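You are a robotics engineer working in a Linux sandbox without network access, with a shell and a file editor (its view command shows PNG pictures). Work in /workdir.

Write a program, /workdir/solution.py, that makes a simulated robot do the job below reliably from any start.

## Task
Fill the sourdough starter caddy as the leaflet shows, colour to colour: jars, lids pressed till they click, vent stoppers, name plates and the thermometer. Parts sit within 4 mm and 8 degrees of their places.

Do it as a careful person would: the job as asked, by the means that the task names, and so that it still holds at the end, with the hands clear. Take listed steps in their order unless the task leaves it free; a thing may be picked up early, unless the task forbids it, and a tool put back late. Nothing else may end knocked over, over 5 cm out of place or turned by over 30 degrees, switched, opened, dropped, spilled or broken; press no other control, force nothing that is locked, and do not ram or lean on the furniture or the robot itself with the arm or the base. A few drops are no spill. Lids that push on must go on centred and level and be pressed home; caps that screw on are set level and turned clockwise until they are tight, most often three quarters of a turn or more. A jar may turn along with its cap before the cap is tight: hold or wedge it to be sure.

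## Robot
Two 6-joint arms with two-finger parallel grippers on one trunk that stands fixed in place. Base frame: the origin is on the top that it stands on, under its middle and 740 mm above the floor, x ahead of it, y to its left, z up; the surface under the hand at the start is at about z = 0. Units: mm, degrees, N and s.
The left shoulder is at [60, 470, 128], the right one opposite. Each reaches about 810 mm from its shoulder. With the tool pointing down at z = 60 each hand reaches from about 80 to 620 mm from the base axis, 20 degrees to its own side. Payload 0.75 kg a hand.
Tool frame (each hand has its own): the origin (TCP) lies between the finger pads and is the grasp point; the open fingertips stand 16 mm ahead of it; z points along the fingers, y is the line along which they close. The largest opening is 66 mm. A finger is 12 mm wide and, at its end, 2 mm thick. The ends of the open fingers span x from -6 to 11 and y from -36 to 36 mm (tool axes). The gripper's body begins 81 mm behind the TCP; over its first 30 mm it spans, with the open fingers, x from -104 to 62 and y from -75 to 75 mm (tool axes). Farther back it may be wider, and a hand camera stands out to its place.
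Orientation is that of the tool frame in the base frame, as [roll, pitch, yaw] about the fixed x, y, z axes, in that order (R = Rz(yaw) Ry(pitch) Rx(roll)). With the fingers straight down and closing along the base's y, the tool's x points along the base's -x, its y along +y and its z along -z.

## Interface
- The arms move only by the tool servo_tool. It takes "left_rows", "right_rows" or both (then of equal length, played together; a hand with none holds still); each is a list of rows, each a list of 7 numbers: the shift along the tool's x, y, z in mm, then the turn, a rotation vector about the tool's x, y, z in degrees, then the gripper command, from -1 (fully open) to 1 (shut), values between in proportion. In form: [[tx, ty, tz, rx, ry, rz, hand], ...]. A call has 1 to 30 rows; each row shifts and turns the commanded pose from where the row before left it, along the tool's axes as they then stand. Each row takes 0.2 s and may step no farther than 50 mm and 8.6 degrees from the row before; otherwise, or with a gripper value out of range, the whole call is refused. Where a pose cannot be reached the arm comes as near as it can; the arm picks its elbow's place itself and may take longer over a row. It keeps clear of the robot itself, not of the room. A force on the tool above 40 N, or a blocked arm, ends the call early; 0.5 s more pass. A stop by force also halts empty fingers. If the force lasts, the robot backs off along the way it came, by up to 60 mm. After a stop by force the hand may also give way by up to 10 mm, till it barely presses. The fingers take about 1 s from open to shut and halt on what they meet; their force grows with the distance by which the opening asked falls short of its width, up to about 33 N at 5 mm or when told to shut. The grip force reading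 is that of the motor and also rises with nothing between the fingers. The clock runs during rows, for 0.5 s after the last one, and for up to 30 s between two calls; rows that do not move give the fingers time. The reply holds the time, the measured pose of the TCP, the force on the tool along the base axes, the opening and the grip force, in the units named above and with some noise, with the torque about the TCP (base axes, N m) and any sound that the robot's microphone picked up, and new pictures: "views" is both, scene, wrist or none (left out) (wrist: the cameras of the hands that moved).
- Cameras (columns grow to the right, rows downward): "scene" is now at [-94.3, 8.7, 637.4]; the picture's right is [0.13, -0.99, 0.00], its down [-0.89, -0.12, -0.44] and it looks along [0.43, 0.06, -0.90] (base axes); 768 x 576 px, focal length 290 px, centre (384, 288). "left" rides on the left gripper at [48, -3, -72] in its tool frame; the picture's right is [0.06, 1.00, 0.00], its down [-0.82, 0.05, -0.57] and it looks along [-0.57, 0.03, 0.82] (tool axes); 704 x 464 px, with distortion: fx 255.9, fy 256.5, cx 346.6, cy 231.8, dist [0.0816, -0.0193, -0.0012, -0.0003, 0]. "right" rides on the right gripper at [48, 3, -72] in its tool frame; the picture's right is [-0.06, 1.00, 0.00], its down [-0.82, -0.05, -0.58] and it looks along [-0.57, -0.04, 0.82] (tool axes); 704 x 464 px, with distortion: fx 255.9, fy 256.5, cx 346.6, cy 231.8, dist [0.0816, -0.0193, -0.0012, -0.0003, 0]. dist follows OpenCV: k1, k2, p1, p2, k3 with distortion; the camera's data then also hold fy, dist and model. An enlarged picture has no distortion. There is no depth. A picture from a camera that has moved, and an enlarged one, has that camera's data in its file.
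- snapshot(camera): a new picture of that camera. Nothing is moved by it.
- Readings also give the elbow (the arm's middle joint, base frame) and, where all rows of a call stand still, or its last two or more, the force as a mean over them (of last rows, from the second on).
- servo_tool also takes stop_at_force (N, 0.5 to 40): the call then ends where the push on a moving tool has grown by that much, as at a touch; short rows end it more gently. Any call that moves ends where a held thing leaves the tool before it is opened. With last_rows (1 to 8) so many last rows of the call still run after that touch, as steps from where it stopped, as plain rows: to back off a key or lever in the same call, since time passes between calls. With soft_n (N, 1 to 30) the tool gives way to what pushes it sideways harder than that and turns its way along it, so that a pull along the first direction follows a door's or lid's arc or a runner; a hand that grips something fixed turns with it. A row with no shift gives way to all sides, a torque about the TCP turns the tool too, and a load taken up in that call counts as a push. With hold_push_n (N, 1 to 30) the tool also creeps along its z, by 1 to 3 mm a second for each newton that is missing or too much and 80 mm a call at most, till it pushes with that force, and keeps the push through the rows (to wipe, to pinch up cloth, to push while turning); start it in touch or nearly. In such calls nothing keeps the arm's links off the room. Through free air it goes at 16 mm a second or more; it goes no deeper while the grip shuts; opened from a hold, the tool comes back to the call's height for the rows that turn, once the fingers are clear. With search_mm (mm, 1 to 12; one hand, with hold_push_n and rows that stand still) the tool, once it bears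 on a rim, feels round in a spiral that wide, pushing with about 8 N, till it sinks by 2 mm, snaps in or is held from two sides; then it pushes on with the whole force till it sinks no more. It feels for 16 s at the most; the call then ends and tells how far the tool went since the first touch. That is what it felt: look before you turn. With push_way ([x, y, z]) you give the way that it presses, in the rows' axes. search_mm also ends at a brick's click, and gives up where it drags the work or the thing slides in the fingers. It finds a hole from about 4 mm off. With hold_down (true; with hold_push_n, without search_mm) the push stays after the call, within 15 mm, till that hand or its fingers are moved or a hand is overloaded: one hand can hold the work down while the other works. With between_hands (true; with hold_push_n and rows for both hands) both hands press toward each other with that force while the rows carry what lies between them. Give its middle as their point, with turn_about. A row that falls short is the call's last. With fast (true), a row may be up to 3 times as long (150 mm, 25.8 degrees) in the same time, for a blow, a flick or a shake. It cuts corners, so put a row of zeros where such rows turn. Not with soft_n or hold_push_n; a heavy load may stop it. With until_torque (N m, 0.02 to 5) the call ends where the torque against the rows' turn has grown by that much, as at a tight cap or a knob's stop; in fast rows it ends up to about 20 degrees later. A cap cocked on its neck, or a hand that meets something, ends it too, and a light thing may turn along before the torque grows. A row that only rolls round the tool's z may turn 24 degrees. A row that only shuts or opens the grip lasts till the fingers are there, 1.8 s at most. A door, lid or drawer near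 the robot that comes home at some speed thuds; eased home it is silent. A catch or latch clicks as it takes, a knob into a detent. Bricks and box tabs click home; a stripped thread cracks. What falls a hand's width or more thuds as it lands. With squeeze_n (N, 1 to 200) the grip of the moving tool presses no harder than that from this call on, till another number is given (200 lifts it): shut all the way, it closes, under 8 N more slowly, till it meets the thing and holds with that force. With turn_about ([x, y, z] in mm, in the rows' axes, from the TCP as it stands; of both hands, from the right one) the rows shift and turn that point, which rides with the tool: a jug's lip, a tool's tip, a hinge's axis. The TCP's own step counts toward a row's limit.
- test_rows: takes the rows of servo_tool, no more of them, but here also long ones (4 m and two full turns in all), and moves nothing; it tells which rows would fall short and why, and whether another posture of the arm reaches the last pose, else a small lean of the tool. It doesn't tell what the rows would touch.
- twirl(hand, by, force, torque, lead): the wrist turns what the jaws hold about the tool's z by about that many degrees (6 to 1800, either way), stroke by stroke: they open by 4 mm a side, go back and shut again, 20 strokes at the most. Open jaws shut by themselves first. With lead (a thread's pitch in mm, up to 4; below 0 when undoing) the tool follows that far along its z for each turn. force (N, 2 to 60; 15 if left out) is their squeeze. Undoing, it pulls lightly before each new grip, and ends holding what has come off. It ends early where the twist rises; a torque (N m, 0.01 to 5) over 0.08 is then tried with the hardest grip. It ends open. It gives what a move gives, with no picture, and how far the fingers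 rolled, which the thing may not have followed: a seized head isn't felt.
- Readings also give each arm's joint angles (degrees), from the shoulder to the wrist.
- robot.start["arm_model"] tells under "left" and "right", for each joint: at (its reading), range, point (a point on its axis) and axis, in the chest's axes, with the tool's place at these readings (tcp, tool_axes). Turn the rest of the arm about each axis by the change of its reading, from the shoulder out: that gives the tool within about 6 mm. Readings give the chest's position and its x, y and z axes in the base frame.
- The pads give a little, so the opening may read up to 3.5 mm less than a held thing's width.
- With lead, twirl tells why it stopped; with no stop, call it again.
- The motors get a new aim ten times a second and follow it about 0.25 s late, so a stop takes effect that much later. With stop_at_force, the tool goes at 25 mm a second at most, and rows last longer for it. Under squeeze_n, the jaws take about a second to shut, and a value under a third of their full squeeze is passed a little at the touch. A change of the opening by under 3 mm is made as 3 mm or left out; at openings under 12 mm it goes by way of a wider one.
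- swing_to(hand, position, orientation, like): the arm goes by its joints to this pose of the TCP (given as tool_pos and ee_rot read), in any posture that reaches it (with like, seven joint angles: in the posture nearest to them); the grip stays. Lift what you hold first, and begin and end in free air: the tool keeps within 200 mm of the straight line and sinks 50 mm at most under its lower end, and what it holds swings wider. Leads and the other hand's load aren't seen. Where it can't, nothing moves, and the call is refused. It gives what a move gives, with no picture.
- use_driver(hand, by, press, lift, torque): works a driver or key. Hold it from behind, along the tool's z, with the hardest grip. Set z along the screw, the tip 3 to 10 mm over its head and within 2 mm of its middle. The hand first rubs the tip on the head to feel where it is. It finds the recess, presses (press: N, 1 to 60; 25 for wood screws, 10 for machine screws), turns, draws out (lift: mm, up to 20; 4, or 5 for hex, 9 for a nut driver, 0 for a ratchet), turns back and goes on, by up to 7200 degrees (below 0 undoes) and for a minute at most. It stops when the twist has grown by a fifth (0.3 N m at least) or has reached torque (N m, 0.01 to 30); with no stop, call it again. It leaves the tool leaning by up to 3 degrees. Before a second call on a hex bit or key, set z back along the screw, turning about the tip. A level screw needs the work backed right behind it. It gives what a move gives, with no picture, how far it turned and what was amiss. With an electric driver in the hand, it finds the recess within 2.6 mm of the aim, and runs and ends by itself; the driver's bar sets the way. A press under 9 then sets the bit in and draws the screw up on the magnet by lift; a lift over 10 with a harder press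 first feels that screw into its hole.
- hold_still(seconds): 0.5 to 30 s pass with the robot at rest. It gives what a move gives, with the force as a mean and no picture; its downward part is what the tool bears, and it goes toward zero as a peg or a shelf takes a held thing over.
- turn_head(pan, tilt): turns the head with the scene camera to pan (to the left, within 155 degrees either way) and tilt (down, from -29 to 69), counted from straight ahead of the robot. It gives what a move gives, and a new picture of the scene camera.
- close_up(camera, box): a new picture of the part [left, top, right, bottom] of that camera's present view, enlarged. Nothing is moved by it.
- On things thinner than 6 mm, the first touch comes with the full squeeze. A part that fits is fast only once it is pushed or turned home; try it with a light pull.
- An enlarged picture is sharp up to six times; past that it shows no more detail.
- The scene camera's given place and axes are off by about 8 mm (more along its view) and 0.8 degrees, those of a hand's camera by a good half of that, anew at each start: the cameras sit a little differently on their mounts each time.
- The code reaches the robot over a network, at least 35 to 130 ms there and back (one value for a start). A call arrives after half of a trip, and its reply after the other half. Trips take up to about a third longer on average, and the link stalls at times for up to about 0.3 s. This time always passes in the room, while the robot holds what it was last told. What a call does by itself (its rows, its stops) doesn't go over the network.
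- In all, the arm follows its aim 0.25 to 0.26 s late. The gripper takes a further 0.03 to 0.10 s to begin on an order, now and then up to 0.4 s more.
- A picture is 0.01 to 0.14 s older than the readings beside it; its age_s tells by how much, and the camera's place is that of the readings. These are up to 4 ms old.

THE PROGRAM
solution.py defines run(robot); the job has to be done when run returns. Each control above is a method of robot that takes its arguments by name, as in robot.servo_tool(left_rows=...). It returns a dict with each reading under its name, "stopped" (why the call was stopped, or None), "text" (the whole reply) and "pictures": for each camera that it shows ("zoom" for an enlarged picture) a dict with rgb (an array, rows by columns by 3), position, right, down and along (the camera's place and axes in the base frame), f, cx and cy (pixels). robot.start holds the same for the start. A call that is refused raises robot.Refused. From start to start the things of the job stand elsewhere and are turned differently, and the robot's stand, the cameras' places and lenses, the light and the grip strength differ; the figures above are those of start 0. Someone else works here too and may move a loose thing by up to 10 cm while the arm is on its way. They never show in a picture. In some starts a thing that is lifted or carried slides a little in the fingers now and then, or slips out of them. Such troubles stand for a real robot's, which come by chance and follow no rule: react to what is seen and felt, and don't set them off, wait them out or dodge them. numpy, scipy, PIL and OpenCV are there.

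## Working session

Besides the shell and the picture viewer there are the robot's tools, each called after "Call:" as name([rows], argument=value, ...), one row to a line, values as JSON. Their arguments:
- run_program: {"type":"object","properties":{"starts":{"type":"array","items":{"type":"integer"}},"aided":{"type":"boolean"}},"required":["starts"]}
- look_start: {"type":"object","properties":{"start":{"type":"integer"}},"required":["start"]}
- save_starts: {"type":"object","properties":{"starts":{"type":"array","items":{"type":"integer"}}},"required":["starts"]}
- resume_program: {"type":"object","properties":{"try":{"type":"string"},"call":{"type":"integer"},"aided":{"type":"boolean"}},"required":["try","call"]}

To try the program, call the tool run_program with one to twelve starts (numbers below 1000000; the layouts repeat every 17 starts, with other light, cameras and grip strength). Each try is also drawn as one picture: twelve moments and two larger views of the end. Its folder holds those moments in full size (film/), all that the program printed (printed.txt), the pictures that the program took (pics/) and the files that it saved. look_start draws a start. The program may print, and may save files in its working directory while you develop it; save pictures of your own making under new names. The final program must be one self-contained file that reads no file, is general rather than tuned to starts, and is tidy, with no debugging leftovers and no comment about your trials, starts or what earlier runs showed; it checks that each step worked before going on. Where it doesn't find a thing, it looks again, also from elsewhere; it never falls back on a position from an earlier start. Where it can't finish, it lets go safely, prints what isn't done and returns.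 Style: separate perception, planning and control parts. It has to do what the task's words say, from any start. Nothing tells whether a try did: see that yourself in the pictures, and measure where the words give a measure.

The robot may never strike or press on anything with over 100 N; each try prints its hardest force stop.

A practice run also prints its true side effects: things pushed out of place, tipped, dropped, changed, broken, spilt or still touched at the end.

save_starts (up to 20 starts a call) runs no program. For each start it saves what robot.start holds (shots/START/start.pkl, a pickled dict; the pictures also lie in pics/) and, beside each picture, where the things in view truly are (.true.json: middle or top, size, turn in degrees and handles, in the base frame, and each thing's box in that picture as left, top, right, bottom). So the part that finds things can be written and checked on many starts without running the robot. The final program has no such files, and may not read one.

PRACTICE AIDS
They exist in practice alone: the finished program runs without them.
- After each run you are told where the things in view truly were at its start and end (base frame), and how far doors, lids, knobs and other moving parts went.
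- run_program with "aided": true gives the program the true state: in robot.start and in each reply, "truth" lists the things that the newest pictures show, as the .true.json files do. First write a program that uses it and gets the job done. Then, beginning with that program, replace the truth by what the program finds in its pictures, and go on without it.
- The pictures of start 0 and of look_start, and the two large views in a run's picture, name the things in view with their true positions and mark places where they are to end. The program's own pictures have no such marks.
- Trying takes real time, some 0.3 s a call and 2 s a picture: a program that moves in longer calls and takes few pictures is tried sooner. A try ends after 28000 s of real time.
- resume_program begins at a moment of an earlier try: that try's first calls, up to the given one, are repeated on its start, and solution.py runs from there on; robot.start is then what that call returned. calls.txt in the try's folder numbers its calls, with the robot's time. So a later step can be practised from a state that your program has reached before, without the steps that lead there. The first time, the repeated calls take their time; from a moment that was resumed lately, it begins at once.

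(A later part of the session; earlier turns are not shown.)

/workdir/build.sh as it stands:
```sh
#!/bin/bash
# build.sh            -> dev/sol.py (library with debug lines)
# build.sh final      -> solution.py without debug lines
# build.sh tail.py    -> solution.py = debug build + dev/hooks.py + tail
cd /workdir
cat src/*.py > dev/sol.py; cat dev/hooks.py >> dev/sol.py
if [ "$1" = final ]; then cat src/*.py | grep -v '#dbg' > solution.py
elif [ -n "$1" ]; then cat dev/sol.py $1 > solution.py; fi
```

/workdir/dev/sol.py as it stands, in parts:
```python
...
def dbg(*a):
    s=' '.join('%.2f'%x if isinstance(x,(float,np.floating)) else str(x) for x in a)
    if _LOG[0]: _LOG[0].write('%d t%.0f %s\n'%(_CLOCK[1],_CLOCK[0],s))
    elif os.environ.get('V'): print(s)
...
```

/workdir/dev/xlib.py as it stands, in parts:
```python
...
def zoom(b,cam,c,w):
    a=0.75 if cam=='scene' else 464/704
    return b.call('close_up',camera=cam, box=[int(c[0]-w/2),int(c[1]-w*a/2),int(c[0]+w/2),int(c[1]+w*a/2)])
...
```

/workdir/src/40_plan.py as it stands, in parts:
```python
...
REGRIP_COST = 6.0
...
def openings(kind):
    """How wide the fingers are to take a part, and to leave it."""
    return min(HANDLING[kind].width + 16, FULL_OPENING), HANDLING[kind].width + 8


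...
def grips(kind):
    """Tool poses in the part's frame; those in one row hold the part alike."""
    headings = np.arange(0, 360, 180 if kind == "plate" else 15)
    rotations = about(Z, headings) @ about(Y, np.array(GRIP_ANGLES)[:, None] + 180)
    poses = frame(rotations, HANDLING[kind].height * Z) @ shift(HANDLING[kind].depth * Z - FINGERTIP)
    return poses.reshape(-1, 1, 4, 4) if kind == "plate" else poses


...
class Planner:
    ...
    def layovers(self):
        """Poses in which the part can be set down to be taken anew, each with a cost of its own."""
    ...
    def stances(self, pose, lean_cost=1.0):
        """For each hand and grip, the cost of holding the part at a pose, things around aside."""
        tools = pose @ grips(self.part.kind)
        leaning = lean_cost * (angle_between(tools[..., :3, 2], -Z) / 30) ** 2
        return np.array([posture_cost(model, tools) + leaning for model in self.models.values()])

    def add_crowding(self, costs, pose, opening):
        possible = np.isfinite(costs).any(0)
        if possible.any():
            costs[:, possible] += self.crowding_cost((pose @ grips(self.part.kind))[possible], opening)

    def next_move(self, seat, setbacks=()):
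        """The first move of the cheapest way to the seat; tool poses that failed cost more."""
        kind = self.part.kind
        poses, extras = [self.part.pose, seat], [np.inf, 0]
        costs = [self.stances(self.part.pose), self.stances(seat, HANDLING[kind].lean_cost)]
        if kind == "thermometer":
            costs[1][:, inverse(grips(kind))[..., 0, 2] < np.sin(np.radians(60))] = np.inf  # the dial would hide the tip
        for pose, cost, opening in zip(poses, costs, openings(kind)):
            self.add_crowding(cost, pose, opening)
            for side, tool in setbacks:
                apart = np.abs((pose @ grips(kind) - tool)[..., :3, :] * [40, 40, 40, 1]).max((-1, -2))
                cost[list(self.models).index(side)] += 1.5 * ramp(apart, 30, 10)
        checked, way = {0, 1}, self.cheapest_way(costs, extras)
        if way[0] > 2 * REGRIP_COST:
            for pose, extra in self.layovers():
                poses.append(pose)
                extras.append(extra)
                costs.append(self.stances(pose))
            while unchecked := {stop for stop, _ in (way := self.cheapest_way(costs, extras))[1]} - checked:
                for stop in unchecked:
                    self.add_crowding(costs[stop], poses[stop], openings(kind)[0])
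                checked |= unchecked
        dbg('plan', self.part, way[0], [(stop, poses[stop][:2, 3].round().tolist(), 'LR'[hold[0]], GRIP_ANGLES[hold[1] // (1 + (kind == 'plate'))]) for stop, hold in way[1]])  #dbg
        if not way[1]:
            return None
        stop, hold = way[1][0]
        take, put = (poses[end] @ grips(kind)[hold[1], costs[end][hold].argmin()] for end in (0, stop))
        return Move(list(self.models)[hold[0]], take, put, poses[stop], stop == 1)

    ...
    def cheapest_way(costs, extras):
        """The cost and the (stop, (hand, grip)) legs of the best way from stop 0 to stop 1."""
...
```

```bash
cd /workdir; cat src/30_find.py src/60_control.py
```

```text
# ======================================================================================
# Perception: finding things
# ======================================================================================

def find_camera_mount(views, nominal):
    """The camera's pose in the tool frame, from views that are posed in the tool frame."""
    offsets = grid(range(-12, 13), range(-11, 12), range(-16, 17, 2))
    score = 0
    for view in views:
        edges, = finger_outline(view, np.eye(4))
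        dark = cv2.GaussianBlur(likeness(view.rgb, "finger"), (0, 0), 2)
        pixels = view.project(edges.points[::2] + offsets[:, None])
        inside, outside = (sample(dark, pixels + way * edges.normals[::2], np.nan) for way in (3, -3))
        score = score + np.nansum(inside - outside, 1)
    fit = fit_pose(views, finger_outline, shift(offsets[score.argmax()]), [6] * 3 + [0.3] * 3, (6, 4, 2, 2))
    dbg('fingers', fit.support, difference(fit.pose, np.eye(4)))  #dbg
    return inverse(fit.pose) @ nominal if fit.support > 0.5 else None


def steel_on_wood(view, scale):
    """Bright lines next to wood, for a picture with about so many pixels to the mm."""
    steel = likeness(view.rgb, "steel")
    ridges = cv2.GaussianBlur(steel, (0, 0), 2 * scale) - cv2.GaussianBlur(steel, (0, 0), 6 * scale)
    wood = cv2.GaussianBlur(likeness(view.rgb, "wood"), (0, 0), 6 * scale)
    return np.clip(ridges, -0.5, 0.5) * np.minimum(3 * wood, 1) * (view.cover() > 5e3)


def find_caddy_roughly_known(view, caddy, pivot):
    """The caddy in a view whose own pose may be off by some degrees about the pivot."""
    evidence = steel_on_wood(view, view.focal / length(caddy[:3, 3] - view.pose[:3, 3]))
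    points = placed(caddy, np.concatenate(steel_curves())[::3, 0])
    angles = np.arange(-8.75, 9, 1.25)
    swings = shift(pivot) @ frame(turn(grid(angles, angles, angles))) @ shift(-pivot)
    fits = []
    for rise in (-8, 0, 8):
        score = sample(evidence, view.project(placed(swings, points + rise * Z))).sum(1)
        fits += [fit_pose([view], caddy_outline, swing @ shift(rise * Z) @ caddy, [30] * 3 + [5] * 3, (9, 6, 4, 3, 2))
                 for swing in swings[np.argsort(-score)[:2]]]
    return max(fits, key=lambda fit: fit.count)



def from_above(view, height, step=4):
    """Evenly spaced spots on a level square round the robot's work, and their colours."""
    steps = np.arange(-840, 841, step, dtype=np.float32)
    spots = np.stack(np.broadcast_arrays(300 + steps, steps[:, None], np.float32(height)), -1)
    return spots, sample(view.rgb, view.project(spots))


def find_table(view):
    spots, rgb = from_above(view, 0)
    seen = cv2.morphologyEx(np.uint8(likeness(rgb, "table") > 0.95), cv2.MORPH_OPEN, np.ones((9, 9)))
    xs, ys = spots[0, seen.sum(0) > 100, 0], spots[seen.sum(1) > 60, 0, 1]
    return box(np.ptp(xs) / 2, np.ptp(ys) / 2, -30, 0, (xs[0] + xs[-1]) / 2, (ys[0] + ys[-1]) / 2)


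def best_rectangles(spots, evidence, shape, count):
    """Scores and poses, up to half a turn, with which a box's footprint covers most evidence."""
    middle, step = (len(spots) // 2,) * 2, spots[0, 1, 0] - spots[0, 0, 0]
    for _ in range(count):
        places = []
        for yaw in range(-90, 90, 3):
            turning = cv2.getRotationMatrix2D(middle, yaw, 1)
            turned = cv2.warpAffine(evidence, turning, evidence.shape)
            _, score, _, pixel = cv2.minMaxLoc(cv2.blur(turned, (int(2 * shape.a / step), int(2 * shape.b / step))))
            column, row = (cv2.invertAffineTransform(turning) @ (*pixel, 1)).round().clip(0, len(spots) - 1)
            places.append((score, frame(about(Z, yaw), spots[int(row), int(column)] * [1, 1, 0])))
        score, pose = max(places, key=lambda place: place[0])
        evidence = evidence * (shape.at(pose).distance(spots) > 10)
        yield score, pose


def find_slabs(view, table, slab, cue, count):
    spots, rgb = from_above(view, slab.high)
    return best_rectangles(spots, likeness(rgb, cue) * (table.distance(spots) < slab.high + 1), slab, count)


def fit_slab(view, outline, poses, spread, solids=()):
    view = view.around(poses[0][:3, 3], 260)
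    sight = unit(poses[0][:3, 3] - view.pose[:3, 3])
    offsets = grid(range(-20, 21, 4), range(-20, 21, 4), np.linspace(-1, 1, 7) * spread[2]) @ [X, Y, sight]
    poses = seek(view, outline, poses, offsets, 3, solids)
    fits = [fit_pose([view], outline, pose, spread, (14, 10, 6, 4, 3, 2, 2), solids) for pose in poses]
    return max(fits, key=lambda fit: fit.count)


def find_caddy(view, table):
    (_, pose), = find_slabs(view, table, BOARD, "wood", 1)
    return fit_slab(view, caddy_outline, [pose, pose @ frame(about(Z, 180))], [30, 30, 0.1, 0.01, 0.01, 10])


def find_mats(view, table):
    """The parts boards, the left one first."""
    fits = [fit_slab(view, mat_outline, [pose], [40, 40, 40, 3, 3, 10]) for _, pose in find_slabs(view, table, MAT, "mat", 2)]
    return sorted(fits, key=lambda fit: -fit.pose[1, 3])


def levelling(view, fits):
    """The change of the camera's pose that puts flat things, fitted freely, on the table."""
    eye = view.pose[:3, 3]

    def change(values):
        return shift(eye + values[0] * Z) @ frame(turn([*values[1:], 0])) @ shift(-eye)

    def residuals(values):
        misses = [np.linalg.solve(np.linalg.cholesky(fit.covariance[2:5, 2:5]),
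                                  difference(change(values) @ fit.pose, levelled(fit.pose))[2:5]) for fit in fits]
        return np.r_[np.concatenate(misses) / 2, values / [12, 1, 1]]

    return change(least_squares(residuals, np.zeros(3), loss="soft_l1").x)


def levelled(pose):
    return frame(about(Z, heading(pose[:3, 0])), pose[:3, 3] * [1, 1, 0])


def find_leaflet(view, table):
    middle = table.pose[:3, 3] + 0.6 * table.a * X
    poses = [frame(about(Z, yaw) @ about(Y, LEAFLET_LEAN), middle) for yaw in range(-24, 25, 4)]
    poses = seek(view.shrunk(3), leaflet_outline, poses, grid(range(-160, 161, 10), range(-400, 401, 12), [0]), 2)
    fits = [fit_pose([view], leaflet_outline, pose, [20, 20, 0.1, 0.1, 0.1, 5], (12, 8, 4, 3)) for pose in poses[:2]]
    return max(fits, key=lambda fit: fit.count)


def read_colour_order(view, leaflet):
    """The colours of the lids from left to right in the leaflet's last panel, the view from above."""
    spots = grid([0], np.arange(-LEAFLET.b, -LEAFLET.b / 2 + 2), np.arange(20, 0.35 * LEAFLET.high))
    rgb = sample(view.rgb, view.project(placed(leaflet, spots))).reshape(len(set(spots[:, 1])), -1, 3)
    lids = {}
    for colour in COLOURS:
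        _, strength, _, (_, across) = cv2.minMaxLoc(cv2.blur(likeness(rgb, colour), (13, 13)))
        if strength > 0.15:
            lids[colour] = across
    dbg('leaflet', lids)  #dbg
    if len(lids) == len(COLOURS) and np.ptp(np.diff(sorted(lids.values()))) < 9:
        return sorted(lids, key=lids.get, reverse=True)
    return None


@functools.cache
def surface(kind):
    """Points on a part's surface."""
    points = []
    for solid in SHAPES[kind]:
        corners = solid.corners(12)
        foot, top = corners[corners[:, 2] == solid.low], corners[corners[:, 2] == solid.high]
        points.extend(np.linspace(foot, top, int((solid.high - solid.low) / 15) + 2))
    return np.concatenate(points)


def hovering(bench, kind, pose):
    """How far a part's lowest point is over what lies under it."""
    points = placed(pose, surface(kind))
    return (points[:, 2] - bench.floor(points + 0.1 * (pose[:3, 3] - points))).min()


def brought_to_rest(view, bench, kind, pose):
    """Slides a pose along the line of sight till the part rests on what lies under it."""
    sight = view.pose[:3, 3] - pose[:3, 3]
    poses = [shift(rise * sight / sight[2]) @ pose for rise in sorted(range(-12, 19), key=abs)]
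    return min(poses, key=lambda pose: max(abs(hovering(bench, kind, pose)), 0.6))


def standing_out(view, colour, scale):
    """A map of the pixels that have a colour; for none, of those that are whiter than the ground."""
    if colour:
        return likeness(view.rgb, colour)
    blue = view.rgb[..., 2]
    ground = cv2.medianBlur(blue, 2 * int(32 * scale) + 1)
    return likeness(view.rgb, "grey") * ramp(blue / (ground + np.float32(1)), 0.95, 1.2)


def likely_spots(view, bench, colour, count):
    """Places on the table, the likeliest first, that have a colour and hold no known part."""
    view = view.shrunk(2)
    scale = view.scale(view.at_height(view.centre, 0))
    known = bench.others() + ROBOT_BASE + ([] if colour else [LEAFLET.at(bench.leaflet)])
    evidence = standing_out(view, colour, scale) * (view.cover(known) > 5e3)
    evidence = cv2.GaussianBlur(evidence, (0, 0), 6 * scale)
    rows, columns = np.nonzero((evidence >= cv2.dilate(evidence, np.ones((11, 11)))) & (evidence > 0.08))
    spots = view.at_height(np.c_[columns, rows][np.argsort(-evidence[rows, columns])], 20)
    behind, aside, _ = placed(inverse(bench.leaflet), spots).T
    on_leaflet = (behind > 15) & (np.abs(aside) < LEAFLET.b + 0.4 * behind)
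    chosen = []
    for spot in spots[(bench.table.distance(spots) < 21) & ~on_leaflet]:
        if len(chosen) < count and all(length(spot - other) > 22 for other in chosen):
            chosen.append(spot)
    return chosen


def resting_poses(view, bench, part, spot):
    """The ways in which a part may lie so that its most telling side is seen at a spot."""
    for rotation in RESTING[part.kind]:
        landmark = rotation @ part_outline(part)(view, frame(rotation, spot))[0].points.mean(0)
        rise = landmark[2] - (surface(part.kind) @ rotation[2]).min()
        floor = bench.floor(view.at_height(view.project(spot), rise + 5) - landmark * (part.kind == "jar"))
        yield frame(rotation, view.at_height(view.project(spot), floor + rise) - landmark)


def mark_of(fit):
    """How much to believe in a part's fit; upright is the likeliest."""
    return fit.support * min(1, fit.count / 25) + 0.06 * fit.pose[2, 2]


def fit_loose_part(view, bench, part, spot):
    """The best of a part's resting poses near a spot."""
    view = view.around(spot, {"stopper": 35, "thermometer": 130}.get(part.kind, 85))
    others, spans = bench.others(part) + bench.fittings()[-1:], np.array([5, 4, 3, 2, 2]) * max(1, view.scale(spot) / 2)
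    steps = np.arange(-10, 11, 2) if part.kind == "stopper" else np.arange(-20, 21, 2.5)
    offsets, blur = grid(steps, steps, [0]), 1.6 * view.scale(spot)
    for home in bench.homes(part.kind):
        if length(home[:3, 3] - spot) < 45:
            pose, = seek(view, part_outline(part, sunk=True), [home], offsets / 3, blur, others)
            fit = fit_pose([view], part_outline(part, sunk=True), pose, [3, 3, 0.3, 0.3, 0.3, 0.5], spans, others)
            if fit.support > 0.65:
                return fit
    poses = seek(view, part_outline(part), resting_poses(view, bench, part, spot), offsets, blur, others)
    lean = 8 if part.kind in ("jar", "lid") else 1.5
    fit = max((fit_pose([view], part_outline(part), pose, [10, 10, 1, lean, lean, 8], spans, others)
               for pose in poses[:3] + [pose for pose in poses[3:] if pose[2, 2] > 0.99][:1]), key=mark_of)
    return replace(fit, pose=brought_to_rest(view, bench, part.kind, fit.pose))


def thermometer_fits(view, bench, part):
    """Fits the thermometer, either way round, to the clearest thin lines not accounted for."""
    spots, rgb = from_above(view, 10, 2)
    thin = ramp(cv2.absdiff(rgb, cv2.medianBlur(rgb, 9)).max(-1).astype(np.float32), 6, 22)
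    known = bench.others() + bench.fittings() + bench.mat_rims() + ROBOT_BASE
    known += [replace(LEAFLET, a=12, b=LEAFLET.b + 8, low=-8).at(bench.leaflet), BOARD.at(bench.caddy)]
    thin *= (sample(view.cover(known), view.project(spots)) > 5e3) & (bench.table.distance(spots - 25 * Z) < -12)
    for strength, stem in best_rectangles(spots, thin, box(45, 2, 0, 10), 4):
        if strength > 0.2:
            piece = view.around(stem[:3, 3], 100)
            for dial in placed(stem, [(55, 0, 10), (-55, 0, 10)]):
                poses = [pose for pose in resting_poses(piece, bench, part, dial)
                         if angle_between(pose[:3, 2], dial - stem[:3, 3]) < 15]
                offsets = grid(range(-24, 25, 2), range(-8, 9, 2), [0]) @ stem[:3, :3].T
                pose = seek(piece, part_outline(part), poses, offsets, 1.3 * view.scale(dial), bench.others())[0]
                fit = fit_pose([piece], part_outline(part), pose, [10, 10, 1, 1.5, 1.5, 8], (4, 3, 2, 2), bench.others())
                yield replace(fit, support=fit.support * min(1, 0.5 + strength),
                              pose=brought_to_rest(view, bench, part.kind, fit.pose))


def find_parts(view, bench):
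    """Gives a pose to each part that has none and that the view shows."""
    for colour, kinds in [(colour, STEPS) for colour in COLOURS] + [(None, ["thermometer"]), (None, ["stopper"])]:
        wanted = [part for part in bench.parts if part.pose is None and part.colour == colour and part.kind in kinds]
        if not wanted:
            continue
        if kinds == ["thermometer"]:
            finds = [(fit, "thermometer") for fit in thermometer_fits(view, bench, wanted[0])]
        else:
            finds = [(fit_loose_part(view, bench, part, spot), kind)
                     for spot in likely_spots(view, bench, colour, len(wanted) + (2 if colour else 10))
                     for kind, part in {part.kind: part for part in wanted}.items()]
        finds.sort(key=lambda find: -mark_of(find[0]))
        dbg(colour, [(k[:3], round(float(mark_of(f)), 2), f.pose[:2, 3].round().tolist()) for f, k in finds[:len(wanted) + 2]])  #dbg
        for fit, kind in finds:
            takers = [part for part in wanted if part.kind == kind and part.pose is None]
            core = placed(fit.pose, surface(kind) * 0.7)
            if takers and mark_of(fit) > 0.55 and all((solid.distance(core) < 0).mean() < 0.15 for solid in bench.others()):
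                takers[0].pose = fit.pose

# ======================================================================================
# Control: the link to the robot, and one arm
# ======================================================================================

class Link:
    """Passes calls to the robot and keeps its newest readings."""

    def __init__(self, robot):
        self.robot = robot
        self.readings = robot.start
        self.sounds = []

    def call(self, name, **arguments):
        reply = getattr(self.robot, name)(**arguments)
        if "left_tool_pos" in reply:
            self.readings = reply
        self.sounds += [reply["heard"]] if reply.get("heard") else []
        return reply

    def close_up(self, camera, box):
        return self.call("close_up", camera=camera, box=[int(edge) for edge in box])["pictures"]["zoom"]


class Trouble(Exception):
    """A step did not go as planned."""


class Arm:
    """Moves one arm through joint angles, allowing for its sag and for the play from friction."""

    PLAY = np.array([0.16, 0.3, 0.05, 0.15, 0.16, 0.2])
    PLAY_PER_LEVER = np.array([0, 0.1, 0.09, 0.1, 0.18, 0])
    SAG_PER_LEVER = np.array([0, 0.16, 0.08, 0.25, 0.12, 0])
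    STIFFNESS = np.array([43, 265, 227, 10.4, 37, 10.4]) * 1000 * np.radians(1) ** 2

    def __init__(self, link, side):
        self.link, self.side = link, side
        camera = camera_pose(link.call("snapshot", camera=side)["pictures"][side])
        self.model = ArmModel(side, inverse(forward(side, self.joints)[0]) @ camera)
        self.aim = self.joints              # the joint angles that the motors were last sent to
        self.lean = np.zeros(6)             # the way in which each joint was last driven
        self.bias = np.zeros(6)             # what the model of sag and play leaves unexplained
        self.grip = 1 - 2 * min(self.opening, FULL_OPENING) / FULL_OPENING
        self.gain = np.ones(3, np.float32)  # evens out the camera's colour cast

    def reading(self, name):
        return self.link.readings[f"{self.side}_{name}"]

    @property
    def opening(self):
        return self.reading("width")

    @property
    def lift_force(self):
        return self.reading("contact_force")[2]

    @property
    def joints(self):
        """The joint readings, made finer with the reading of the tool's position."""
        joints = np.delete(self.reading("joint angles"), 2)
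        if self.side == "left":
            joints = joints * [-1, 1, 1, -1, 1, -1]
        slopes = jacobian(self.side, joints)
        miss = self.reading("tool_pos") - forward(self.side, joints)[0][:3, 3]
        return joints + slopes.T @ np.linalg.solve(slopes @ slopes.T + np.eye(3), miss)

    @property
    def tool(self):
        return self.model.tool(self.joints)

    def lead(self, joints):
        """How far the aim must be ahead of the joints to keep them going as they lean."""
        lever = -jacobian(self.side, joints, (0, 0, -110))[2]
        return self.lean * (self.PLAY + self.PLAY_PER_LEVER * np.abs(lever)) - self.SAG_PER_LEVER * lever

    def send(self, aims, **options):
        """Plays rows that lead through the aims, splitting those that are too long."""
        path = [self.aim]
        for aim in aims:
            step = difference(*forward(self.side, [aim, path[-1]])[0])
            path.extend(np.linspace(path[-1], aim, int(max(length(step[:3]) / 45, length(step[3:]) / 7.5)) + 2)[1:])
        poses = forward(self.side, path)[0]
        steps = inverse(poses[:-1]) @ poses[1:]
        rows = np.c_[steps[:, :3, 3], turn_vector(steps[:, :3, :3]), np.full(len(steps), self.grip)]
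        for first in range(0, len(rows), 30):
            reply = self.link.call("servo_tool", **{f"{self.side}_rows": rows[first:first + 30].tolist()}, **options)
            self.aim = path[min(first + 30, len(rows))]
            if reply["stopped"] or "out of reach" in reply["text"]:
                self.aim, self.bias = self.joints, np.zeros(6)
                raise Trouble(reply["stopped"] or "the arm fell short")

    def drive(self, goals, free=True, slack=0.05):
        """Takes the joints through some angles, a row each; in free air it learns from the miss."""
        aims, reached, driven = [], self.joints, np.zeros(6, bool)
        for goal in goals:
            moves = np.abs(goal - reached) > slack
            self.lean = np.where(moves, np.sign(goal - reached), self.lean)
            reached, driven = np.where(moves, goal, reached), driven | moves
            aims.append(np.where(driven, reached + self.bias + self.lead(reached), self.aim))
        self.send(aims)
        if free:
            self.bias = np.where(driven, self.aim - self.joints - self.lead(self.joints), self.bias).clip(-2, 2)

    def follow(self, waypoints, pace=25.0, free=True):
        """Drives through joint waypoints at up to so many mm a row, easing in and out."""
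        path = np.vstack([self.joints, waypoints])
        path = np.vstack([path[:1]] + [np.linspace(a, b, 13)[1:] for a, b in zip(path, path[1:])])
        poses = forward(self.side, path)[0]
        steps = inverse(poses[:-1]) @ poses[1:]
        effort = np.max([length(steps[:, :3, 3]) / pace, length(turn_vector(steps[:, :3, :3])) / 7,
                         np.abs(np.diff(path, axis=0)).max(1) / 12], 0)
        effort = np.r_[0, np.cumsum(effort + 1e-6)]
        rows = np.arange(int(effort[-1] + min(effort[-1], 2.5)) + 1)
        progress = np.cumsum(np.minimum(np.minimum(rows + 1, rows[::-1] + 0.6), 3))
        progress = progress / progress[-1] * effort[-1]
        self.drive(np.array([np.interp(progress, effort, angles) for angles in path.T]).T, free)

    def move(self, pose, pace=12.0, free=True):
        """Takes the tool to a nearby pose along a straight line."""
        start = self.tool
        shares = np.linspace(0, 1, 5)[1:, None]
        self.follow(self.model.joints(nudged(start, shares * difference(pose, start))), pace, free)

    def nudge(self, point, miss, weights, free=True):
        """Shifts a point of the tool with as few joints as will do, since each moves in jerks."""
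        joints = self.joints
        slopes = self.model.slopes(joints, point) * weights[:, None]
        best = (np.inf, None)
        for count in (1, 2, 3):
            for chosen in map(list, itertools.combinations(range(5), count)):
                part = slopes[:, chosen]
                step = np.linalg.solve(part.T @ part + 0.2 * np.eye(count), part.T @ (miss * weights))
                jerk = np.where(np.sign(step) == self.lean[chosen], 1, 1.5) * np.array([0.04, 0.1, 0.1, 0.14, 0.1])[chosen]
                cost = length(part @ step - miss * weights) ** 2 + ((part * jerk) ** 2).sum() + 0.2 * step @ step
                best = min(best, (cost, np.eye(6)[:, chosen] @ step), key=lambda option: option[0])
        self.drive([joints + best[1]], free, slack=1e-3)

    def settle(self, pose, point, sideways, upward, tries=10):
        """Brings a point of the tool to where the pose has it, within the two tolerances."""
        log = []  #dbg
        for attempt in range(tries + 1):
            miss = placed(pose, point) - placed(self.tool, point)
            log.append(str(miss))  #dbg
            askew = length(difference(pose, self.tool)[3:]) > 1.3
            if attempt == tries or (length(miss[:2]) < sideways * (1 + attempt / 10) and abs(miss[2]) < upward and not askew):
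                break
            if askew or length(miss[:2]) > 4 or abs(miss[2]) > 8:
                self.move(pose, pace=6)
            else:
                miss[2] *= abs(miss[2]) > 0.8 * upward
                self.nudge(point, miss, np.array([1, 1, min(1, 2 * sideways / upward)]))
        dbg('  settle', len(log) - 1, ' '.join(log), difference(self.tool, pose)[3:])  #dbg
        return miss

    def set_grip(self, opening, **options):
        self.grip = float(np.clip(1 - 2 * opening / FULL_OPENING, -1, 1))
        self.send([self.aim], **options)

    def look(self, box=(112, 20, 592, 336)):
        """A view from the hand's camera."""
        picture = self.link.close_up(self.side, box)
        joints = backward(self.side, camera_pose(picture) @ inverse(self.model.nominal_camera))
        tool, opening = self.model.tool(joints), min(self.opening, FULL_OPENING)
        return View(picture["rgb"] * self.gain, picture["f"], np.array([picture["cx"], picture["cy"]]) - 0.5,
                    tool @ self.model.camera, [placed(tool, hull) for hull in finger_hulls(opening)],
                    joints, opening)
```

```bash
cd /workdir; cat dev/hooks.py dev/tlib.py dev/p1.py dev/s2.py dev/data.py
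```

```text
# ---------------------------------------------------------------- development hooks
import sys, os, time, pickle, json, glob
np.set_printoptions(precision=1, suppress=True, linewidth=200)
_LOG=[None]; _CLOCK=[0,0]
def dbg(*a):
    s=' '.join('%.2f'%x if isinstance(x,(float,np.floating)) else str(x) for x in a)
    if _LOG[0]: _LOG[0].write('%d t%.0f %s\n'%(_CLOCK[1],_CLOCK[0],s))
    elif os.environ.get('V'): print(s)
class Spy:
    def __init__(s,robot):
        s._r=robot; s.start=robot.start; s.Refused=robot.Refused; _LOG[0]=open('log.txt','w',buffering=1); s._f=open('log.pkl','wb'); s._put('start',{},robot.start); s.truth=robot.start.get('truth')
    def _put(s,name,kw,r):
        q=dict(r); q['pictures']={c:{k:v for k,v in p.items() if k!='rgb'} for c,p in r.get('pictures',{}).items()}
        pickle.dump((name,kw,q),s._f); s._f.flush()
    def __getattr__(s,name):
        def f(**kw):
            r=getattr(s._r,name)(**kw); _CLOCK[1]+=1; _CLOCK[0]=r.get('clock',_CLOCK[0]); s._put(name,kw,r)
            if r.get('truth'): s.truth=r['truth']
            return r
        return f
def loadlog(run):
    f=open(run+'/log.pkl','rb'); o=[]
    while True:
        try: o.append(pickle.load(f))
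        except Exception: return o
def loadpic(f):
    j=json.load(open(f[:-4]+'.json')); im=cv2.imread(f)[...,::-1].copy()
    if 'dist' in j:
        K=np.array([[j['f'],0,j['cx']-.5],[0,j['fy'],j['cy']-.5],[0,0,1]]); K2=K.copy(); K2[0,0]=K2[1,1]=j['f']=j['f']*1.1
        im=cv2.undistort(im,K,np.array(j['dist'],float),None,K2)
    j['rgb']=im; return j
def overlay(view,pose,outline,im=None,col=(255,0,255),k=1):
    if im is None: im=cv2.resize(np.ascontiguousarray(np.clip(view.rgb,0,255).astype(np.uint8)[...,::-1]),None,fx=k,fy=k)
    for e in outline(view,pose):
        for u in view.project(placed(pose,e.points)):
            cv2.circle(im,tuple(int(x) for x in np.clip(((u+.5)*k-.5)*4,-9999,9999).round()),3,col,-1,cv2.LINE_8,2)
    return im
def down(p,yaw=0,beta=0,roll=0):
    return frame(about(Z,yaw)@about(Y,-beta)@about(X,roll)@np.diag([-1.,1,-1]),p)
def tru(robot,name,near=None):
    c=[t for t in robot.truth if name in t['name']]
    if near is not None: c.sort(key=lambda t:length(np.array(t['centre'])-near))
    return c[0] if c else None
def showtruth(robot,name,near=None):
    robot.snapshot(camera='scene'); t=tru(robot,name,near)
    dbg('   TRUTH',name,t and (t['centre'],t['yaw'],t['tilt'])); return t
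def extra(r): return {k:v for k,v in r.items() if not k.startswith(('left_','right_','chest','head','clock','text','pictures','truth','left joints','right joints')) and v}
def rep(a,tag,r=None):
    dbg(tag,a.tool[:3,3],'lag',(a.aim-a.joints).round(2).tolist(),'F',a.reading('contact_force'),'w',a.reading('width'),extra(r) if r else '')
def go(a,T,pace=35): a.follow([a.model.joints(T)],pace)
def calib(a,C):
    s=1 if a.side=='left' else -1; c=C[:3,3]; to=heading(c-SHOULDER[a.side])
    vs=[]
    go(a,down([300,s*330,200],to))
    for w in (30,66):
        a.set_grip(w); v=a.look(); v.pose=a.model.nominal_camera; v.blinds=[]; vs.append(v)
    a.model.camera=find_camera_mount(vs,a.model.nominal_camera); S=[]
    for yaw,beta,roll,d,off in ((0,0,0,170,0),(60,-20,0,150,-40),(100,-30,0,160,-60),(30,20,0,200,0),(0,-30,0,130,-90),(-40,15,0,190,0),(-100,-30,0,160,-60),(-60,-15,0,140,-40)):
        T=down([0,0,0],to+yaw,beta,roll); cam=T@a.model.camera
        T[:3,3]=c+[0,0,35]+off*about(Z,to)[:,0]-cam[:3,3]-cam[:3,2]*(d+50); T[2,3]=max(T[2,3],140)
        while a.model.joints(T)[2]<45: T[:3,3]-=5*about(Z,to)[:,0]
        r=go(a,T); v=a.look()
        f=find_caddy_roughly_known(v,C,a.tool[:3,3]); tool=a.model.tool(v.joints)
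        if f.support>.5 and f.count>80:
            S.append((v.joints,inverse(tool)@f.pose,f.covariance)); e=a.model.calibrate(S,C)
        dbg('cal',v.joints.round(0),f.support,f.count,difference(f.pose,C))
    dbg('errors',a.model.errors,e)

def pick(a,p,yaw,beta=0,w=66,sq=200,pt=FINGERTIP):
    T=down([0,0,0],yaw,beta); T[:3,3]=p-placed(T,pt)
    go(a,shift([0,0,170-T[2,3]])@T); a.set_grip(w); a.move(shift(35*Z)@T,20); a.settle(shift(35*Z)@T,pt,1,4)
    a.move(shift(3*Z)@T,pace=8); a.settle(T,pt,1,1,4)
    a.set_grip(0,squeeze_n=sq); rep(a,'gripped'); G=a.tool
    a.move(shift([0,0,190-T[2,3]])@T,pace=20); rep(a,'lifted')
    return G
def sink(a,point,step,n):
    o=[]
    for i in range(n):
        J=a.model.slopes(a.joints,point); a.send([a.aim-np.eye(6)[1]*step/J[2,1]]); o.append('%s F%.0f'%(placed(a.tool,point),a.lift_force))
    dbg('  sink',' '.join(o))
from data import *
B=pickle.load(open('benches.pkl','rb')); M={s:ArmModel(s,np.eye(4)) for s in SHOULDER}; print(PARKED)
out=[]; sol.dbg=lambda *a: out.append(a)
for n in map(int,sys.argv[1:]) if sys.argv[1:] else range(17):
    b=B[n]; o=[]; t0=time.time(); fails=0; top=[]
    for kind in STEPS:
        for i,p in enumerate([p for p in b.parts if p.kind==kind]):
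            pl=Planner(b,M,p); m=pl.next_move(b.seat(kind,i)); a=out[-1]
            if a[2]>10: o.append('%s%d %.0f:%s'%(kind[0],i,a[2],'>'.join('%s%d'%x[2:] for x in a[3])))
            if m:
                q=[M[m.side].joints(lifted(T,HOVER)) for T in (m.take,m.put)]
                r=[pl.route(m.side,PARKED[m.side],q[0],66),pl.route(m.side,*q,HANDLING[kind].width,placed(inverse(m.take)@p.pose,surface(kind)))]
                if any(x is None for x in r): o.append('NOROUTE %s%d %s'%(kind[0],i,[x is None for x in r]))
            p.pose=b.seat(kind,i)
    print(n,'%.0fs'%(time.time()-t0),' | '.join(o))
from data import *
def survey(v):
    b=Bench(); ms=find_mats(v,find_table(v)); L=levelling(v,ms); v.pose=L@v.pose; b.table=find_table(v); b.caddy=levelled(find_caddy(v,b.table).pose); b.mats=[levelled(L@m.pose) for m in ms]; b.leaflet=find_leaflet(v,b.table).pose
    b.colour_order=read_colour_order(v,b.leaflet); find_parts(v,b); return b
def tile(v,p,pose=None,r=55):
    w=v.around((p.pose if pose is None else pose)[:3,3],r); k=200/max(w.rgb.shape[:2])
    im=overlay(w,p.pose,part_outline(p),k=k) if p.pose is not None else cv2.resize(bgr(w.rgb),None,fx=k,fy=k)
    return im
if __name__=='__main__':
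  ims=[]; B={}
  for n in map(int,sys.argv[1:]) if sys.argv[1:] else range(17):
    v=mosaic(n); t0=time.time(); b=B[n]=survey(v)
    T=truth(n); tc=T[0]; W=frame(about(Z,tc['yaw']),np.r_[tc['centre'][:2],0])@inverse(b.caddy); o=[]; E=[]
    for t in T[1:]:
        nm=t['name']; kind=[k for k in ('lid','stopper','plate','thermometer','jar') if k in nm][0]; col=dict(rye='red',wheat='yellow',spelt='green',barley='blue').get(nm.split()[0],nm.split()[0]); col=col if col in COLOURS else None
        c=[p for p in b.parts if p.kind==kind and p.colour==col]; p=min(c,key=lambda p:1e4 if p.pose is None else length(placed(W,p.pose[:3,3])-t['centre']))
        if p.pose is None: e=np.full(3,99); dt=0
        else: e=placed(W,p.pose[:3,3])-t['centre']; dt=angle_between(p.pose[:3,2],Z)-t['tilt']
        E.append(length(e))
        if length(e)>9 or abs(dt)>7:
            o.append('%s %s %.0f%+.0f;'%(p,e.round(),t['tilt'],dt)); im=tile(v,p,inverse(W)@shift(t['centre'])); cv2.putText(im,str(n),(3,14),0,.5,(0,0,0),2); ims.append(im)
    print(n,'%.1fs'%(time.time()-t0),b.colour_order==list(COLOURS),'med %.1f'%np.median(E),[str(p) for p in b.parts if p.pose is None],*o)
  if ims: mont('../v/a.png',9,1,ims[:45])
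  if len(B)==17: pickle.dump(B,open('benches.pkl','wb'))
import sol
from sol import *
sys.path.insert(0,'/workdir'); from mont import mont
RUNS=sorted(glob.glob('/workdir/runs/00[78]_*'),key=lambda r:int(r.split('start')[1])%17)
def mosaic(n):
    P=[loadpic(RUNS[n]+'/pics/%03d_zoom.png'%i) for i in range(4,10)]
    rgb=np.vstack([np.hstack([p['rgb'] for p in P[k:k+3]]) for k in (0,3)]); p=P[0]
    big=cv2.resize(loadpic(RUNS[n]+'/pics/003_scene.png')['rgb'],None,fx=3,fy=3,interpolation=cv2.INTER_CUBIC); t=int(864-p['cy']); big[t:t+1152]=rgb[:1728-t]
    v=View(big,p['f'],np.array([1152,864])-.5,camera_pose(p))
    c=sample(v.rgb,v.project(grid(range(100,600,10),range(-500,500,10),[0]))).astype(float); c=c[c[:,1]>np.percentile(c[:,1],45)]
    v.rgb=cv2.transform(big,np.diag([185,170,138]/np.median(c,0)))
    return v
def truth(n):
    t=json.load(open('/workdir/shots/%d/pics/000_scene.true.json'%n)); return t['things']
def bgr(rgb): return np.ascontiguousarray(np.clip(rgb,0,255).astype(np.uint8)[...,::-1])
```

```bash
cd /workdir; python3 - <<'E'
s=open('src/40_plan.py').read()
old=s[s.index("        checked, way = {0, 1}"):s.index("        dbg('plan'")]
new='''        checked, way = {0, 1}, self.cheapest_way(costs, extras)
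        if way[0] > 2 * REGRIP_COST:
            for pose, extra in self.layovers():
                poses.append(pose)
                extras.append(extra)
                costs.append(self.stances(pose))
            way = self.cheapest_way(costs, extras)
        while unchecked := {stop for stop, _ in way[1]} - checked:
            for stop in unchecked:
                self.add_crowding(costs[stop], poses[stop], openings(kind)[0])
            checked |= unchecked
            way = self.cheapest_way(costs, extras)
'''
open('src/40_plan.py','w').write(s.replace(old,new))
E
./build.sh; cd dev; timeout 550 python3 p1.py
```

```text
{'left': array([ -9.5, -19.4,  92.1,   0. , 107.2,  -9.5]), 'right': array([  9.5, -19.4,  92.1,  -0. , 107.2,   9.5])}
0 5s j0 21:L-105>L40 | l0 13:R32 | l2 10:R-24 | s1 12:R24 | s2 11:R-24 | s3 11:R-24 | p0 inf: | p1 inf: | p2 inf: | p3 inf: | t0 18:R120>L64
1 4s l3 10:R-24 | p0 inf: | p1 inf: | p2 inf: | p3 inf: | t0 15:R-80>L64
2 4s l0 12:R-32 | l1 10:R-24 | s0 14:R32 | s1 11:R-24 | s2 10:R16 | p0 inf: | p1 inf: | p2 inf: | p3 inf: | t0 12:R64
3 7s j2 13:L40 | l0 14:R16>L0 | l1 13:R8>L0 | s0 14:L-32 | s1 17:R-16>L0 | s2 20:R-48 | p0 inf: | p1 inf: | p2 inf: | p3 inf:
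4 7s l0 11:R-24 | l3 10:R24 | s0 13:R24 | s1 17:R48 | s2 27:R-105>R40 | p0 inf: | p1 inf: | p2 inf: | p3 inf:
5 7s l0 11:R-24 | l1 11:R-24 | s0 13:R-32 | s1 33:R-135>L40 | s2 13:R-24 | s3 13:R-32 | p0 inf: | p1 inf: | p2 inf: | p3 inf:
6 5s j2 13:L-40 | p0 inf: | p1 inf: | p2 inf: | p3 inf: | t0 13:R72
7 4s p0 inf: | p1 inf: | p2 inf: | p3 inf:
8 5s j3 17:L48>R0 | l0 11:R24 | s0 13:R-32 | p0 inf: | p1 inf: | p2 inf: | p3 inf:
9 8s l0 12:R24 | l1 10:L-24 | l2 14:R8>L0 | l3 13:R0>L0 | s0 13:R-32 | s2 15:R-40 | p0 inf: | p1 inf: | p2 inf: | p3 inf: | t0 16:R90>L72
10 6s j0 15:L56 | j1 15:L48 | p0 inf: | p1 inf: | p2 inf: | p3 inf: | t0 13:R90
11 6s j1 13:L40 | l0 13:R0>L0 | l1 13:R8>L0 | s0 11:L-24 | s2 14:R-32 | s3 15:L40 | p0 inf: | p1 inf: | p2 inf: | p3 inf:
12 7s j3 15:L48 | l0 14:R8>L0 | s0 17:R0>L0 | s1 17:R0>L0 | s2 12:R-24 | s3 17:R48 | p0 inf: | p1 inf: | p2 inf: | p3 inf:
13 6s j2 12:L0>R0 | p0 inf: | p1 inf: | p2 inf: | p3 inf:
14 6s l0 12:L24 | s0 13:R-32 | s3 19:R56 | p0 inf: | p1 inf: | p2 inf: | p3 inf:
15 5s l0 10:R-24 | s0 12:R-24 | p0 inf: | p1 inf: | p2 inf: | p3 inf:
16 6s j0 14:L56 | j1 13:L48 | j3 10:L24 | l0 11:L-24 | s0 15:R-40 | s1 10:R-16 | p0 inf: | p1 inf: | p2 inf: | p3 inf:
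```

```bash
cd /workdir; python3 - <<'E'
s=open('src/40_plan.py').read()
s=s.replace('''headings = np.arange(0, 360, 180 if kind == "plate" else 15)''','''headings = np.arange(90, 450, 180 if kind == "plate" else 15)''')
open('src/40_plan.py','w').write(s)
E
./build.sh; cd dev; timeout 550 python3 p1.py | sed 's/\b[jls][0-9] [0-9]*:[^ ]* | //g'
```

```text
{'left': array([ -9.5, -19.4,  92.1,   0. , 107.2,  -9.5]), 'right': array([  9.5, -19.4,  92.1,  -0. , 107.2,   9.5])}
0 3s t0 18:R120>L64
1 3s p0 12:L8 | p2 11:L0 | p3 22:L0>R-24 | t0 15:R-80>L64
2 2s t0 12:R64
3 5s s2 20:R-48
4 6s p2 14:L24 | p3 20:L0>R0
5 5s s3 13:R-32
6 4s p0 15:L8 | p1 10:L0 | p2 14:L8 | p3 20:L0>R-8 | t0 13:R72
7 4s p0 20:L0>R-8 | p1 20:L0>R-8 | p2 20:L0>R-8 | p3 20:L0>R-8
8 4s p3 20:L0>R0
9 6s p0 21:L8>L16 | t0 16:R90>L72
10 4s p0 12:L40 | p1 12:L32 | p2 11:L-24 | t0 13:R90
11 5s s3 15:L40
12 5s s3 17:R48
13 5s p1 12:L32 | p2 20:L0>R0 | p3 20:L0>R0
14 3s s3 19:R56
15 3s p3 20:L0>R0
16 4s p3 20:L0>R0
```

View /workdir/start0/pics/000_scene.png

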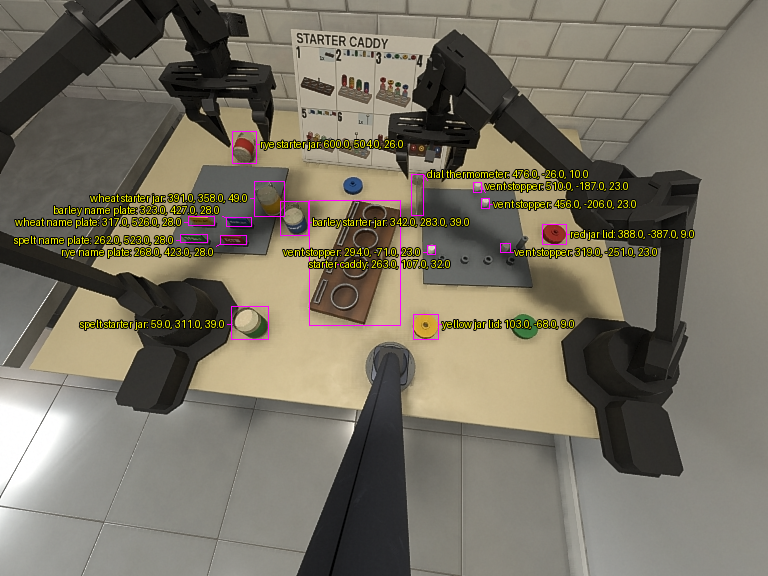

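```bash
cd /workdir; python3 - <<'E'
import json,glob
r=sorted(glob.glob('runs/007_*'))[0]
for i in (4,9):
    j=json.load(open(r+'/pics/%03d_zoom.json'%i)); print({k:j[k] for k in j if k in('f','cx','cy','box','width','height')})
print(open(r+'/calls.txt').read()[:900])
import cv2
for f in sorted(glob.glob('runs/015_start15/pics/*zoom.png'))[:3]:
    j=json.load(open(f[:-4]+'.json')); print(cv2.imread(f).shape,{k:j[k] for k in j if k in('f','cx','cy')})
import pickle
s=pickle.load(open('shots/0/start.pkl','rb')); print({k:(v if k!='rgb' else v.shape) for k,v in s['pictures']['left'].items()})
print(json.load(open('shots/0/pics/000_scene.true.json'))['things'][:2])
E
grep -n "swing_to" -r dev/*.py | head -3 | cut -c1-260
```

```text
{'f': 1083.9, 'cx': 1152.0, 'cy': 471.0}
{'f': 1083.9, 'cx': -384.0, 'cy': -105.0}
1 1.8 s servo_tool
2 4.5 s servo_tool
3 5.7 s turn_head
4 5.8 s close_up
5 6.0 s close_up
6 6.2 s close_up
7 6.3 s close_up
8 6.4 s close_up
9 6.6 s close_up
10 8.7 s servo_tool
11 9.5 s servo_tool
12 9.7 s close_up
13 11.0 s servo_tool
14 11.2 s close_up
15 12.4 s servo_tool
16 14.5 s servo_tool
17 16.6 s servo_tool
18 17.4 s servo_tool
19 17.6 s close_up
20 18.8 s servo_tool
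21 19.0 s close_up
22 20.3 s servo_tool
23 22.3 s servo_tool

(461, 704, 3) {'f': 606.1, 'cx': 350.8, 'cy': 375.3}
(461, 704, 3) {'f': 606.1, 'cx': 350.8, 'cy': 375.3}
(461, 704, 3) {'f': 606.1, 'cx': 350.8, 'cy': 375.3}
{'position': array([263.1, 278.7, 370.8]), 'right': array([-0.0601,  0.9982,  0.0079]), 'down': array([0.8221, 0.045 , 0.5677]), 'along': array([ 0.5662,  0.0406, -0.8232]), 'f': 255.9, 'cx': 346.6, 'cy': 231.8, 'fy': 256.5, 'dist': array([ 0.0816, -0.0193, -0.0012, -0.0003,  0.    ]), 'model': 'radial', 'age_s': 0.095, 'rgb': (464, 704, 3)}
[{'name': 'starter caddy', 'centre': [263.0, 107.0, 32.0], 'size': [326.0, 134.0, 64.0], 'yaw': 171.0, 'tilt': 0, 'foot_top_z': [0.0, 64.0], 'box': [309, 200, 400, 325]}, {'name': 'rye starter jar', 'centre': [600.0, 504.0, 26.0], 'size': [52.0, 52.0, 78.0], 'yaw': 94.0, 'tilt': 90, 'foot_top_z': [-11.0, 62.0], 'box': [232, 131, 256, 163]}]
```

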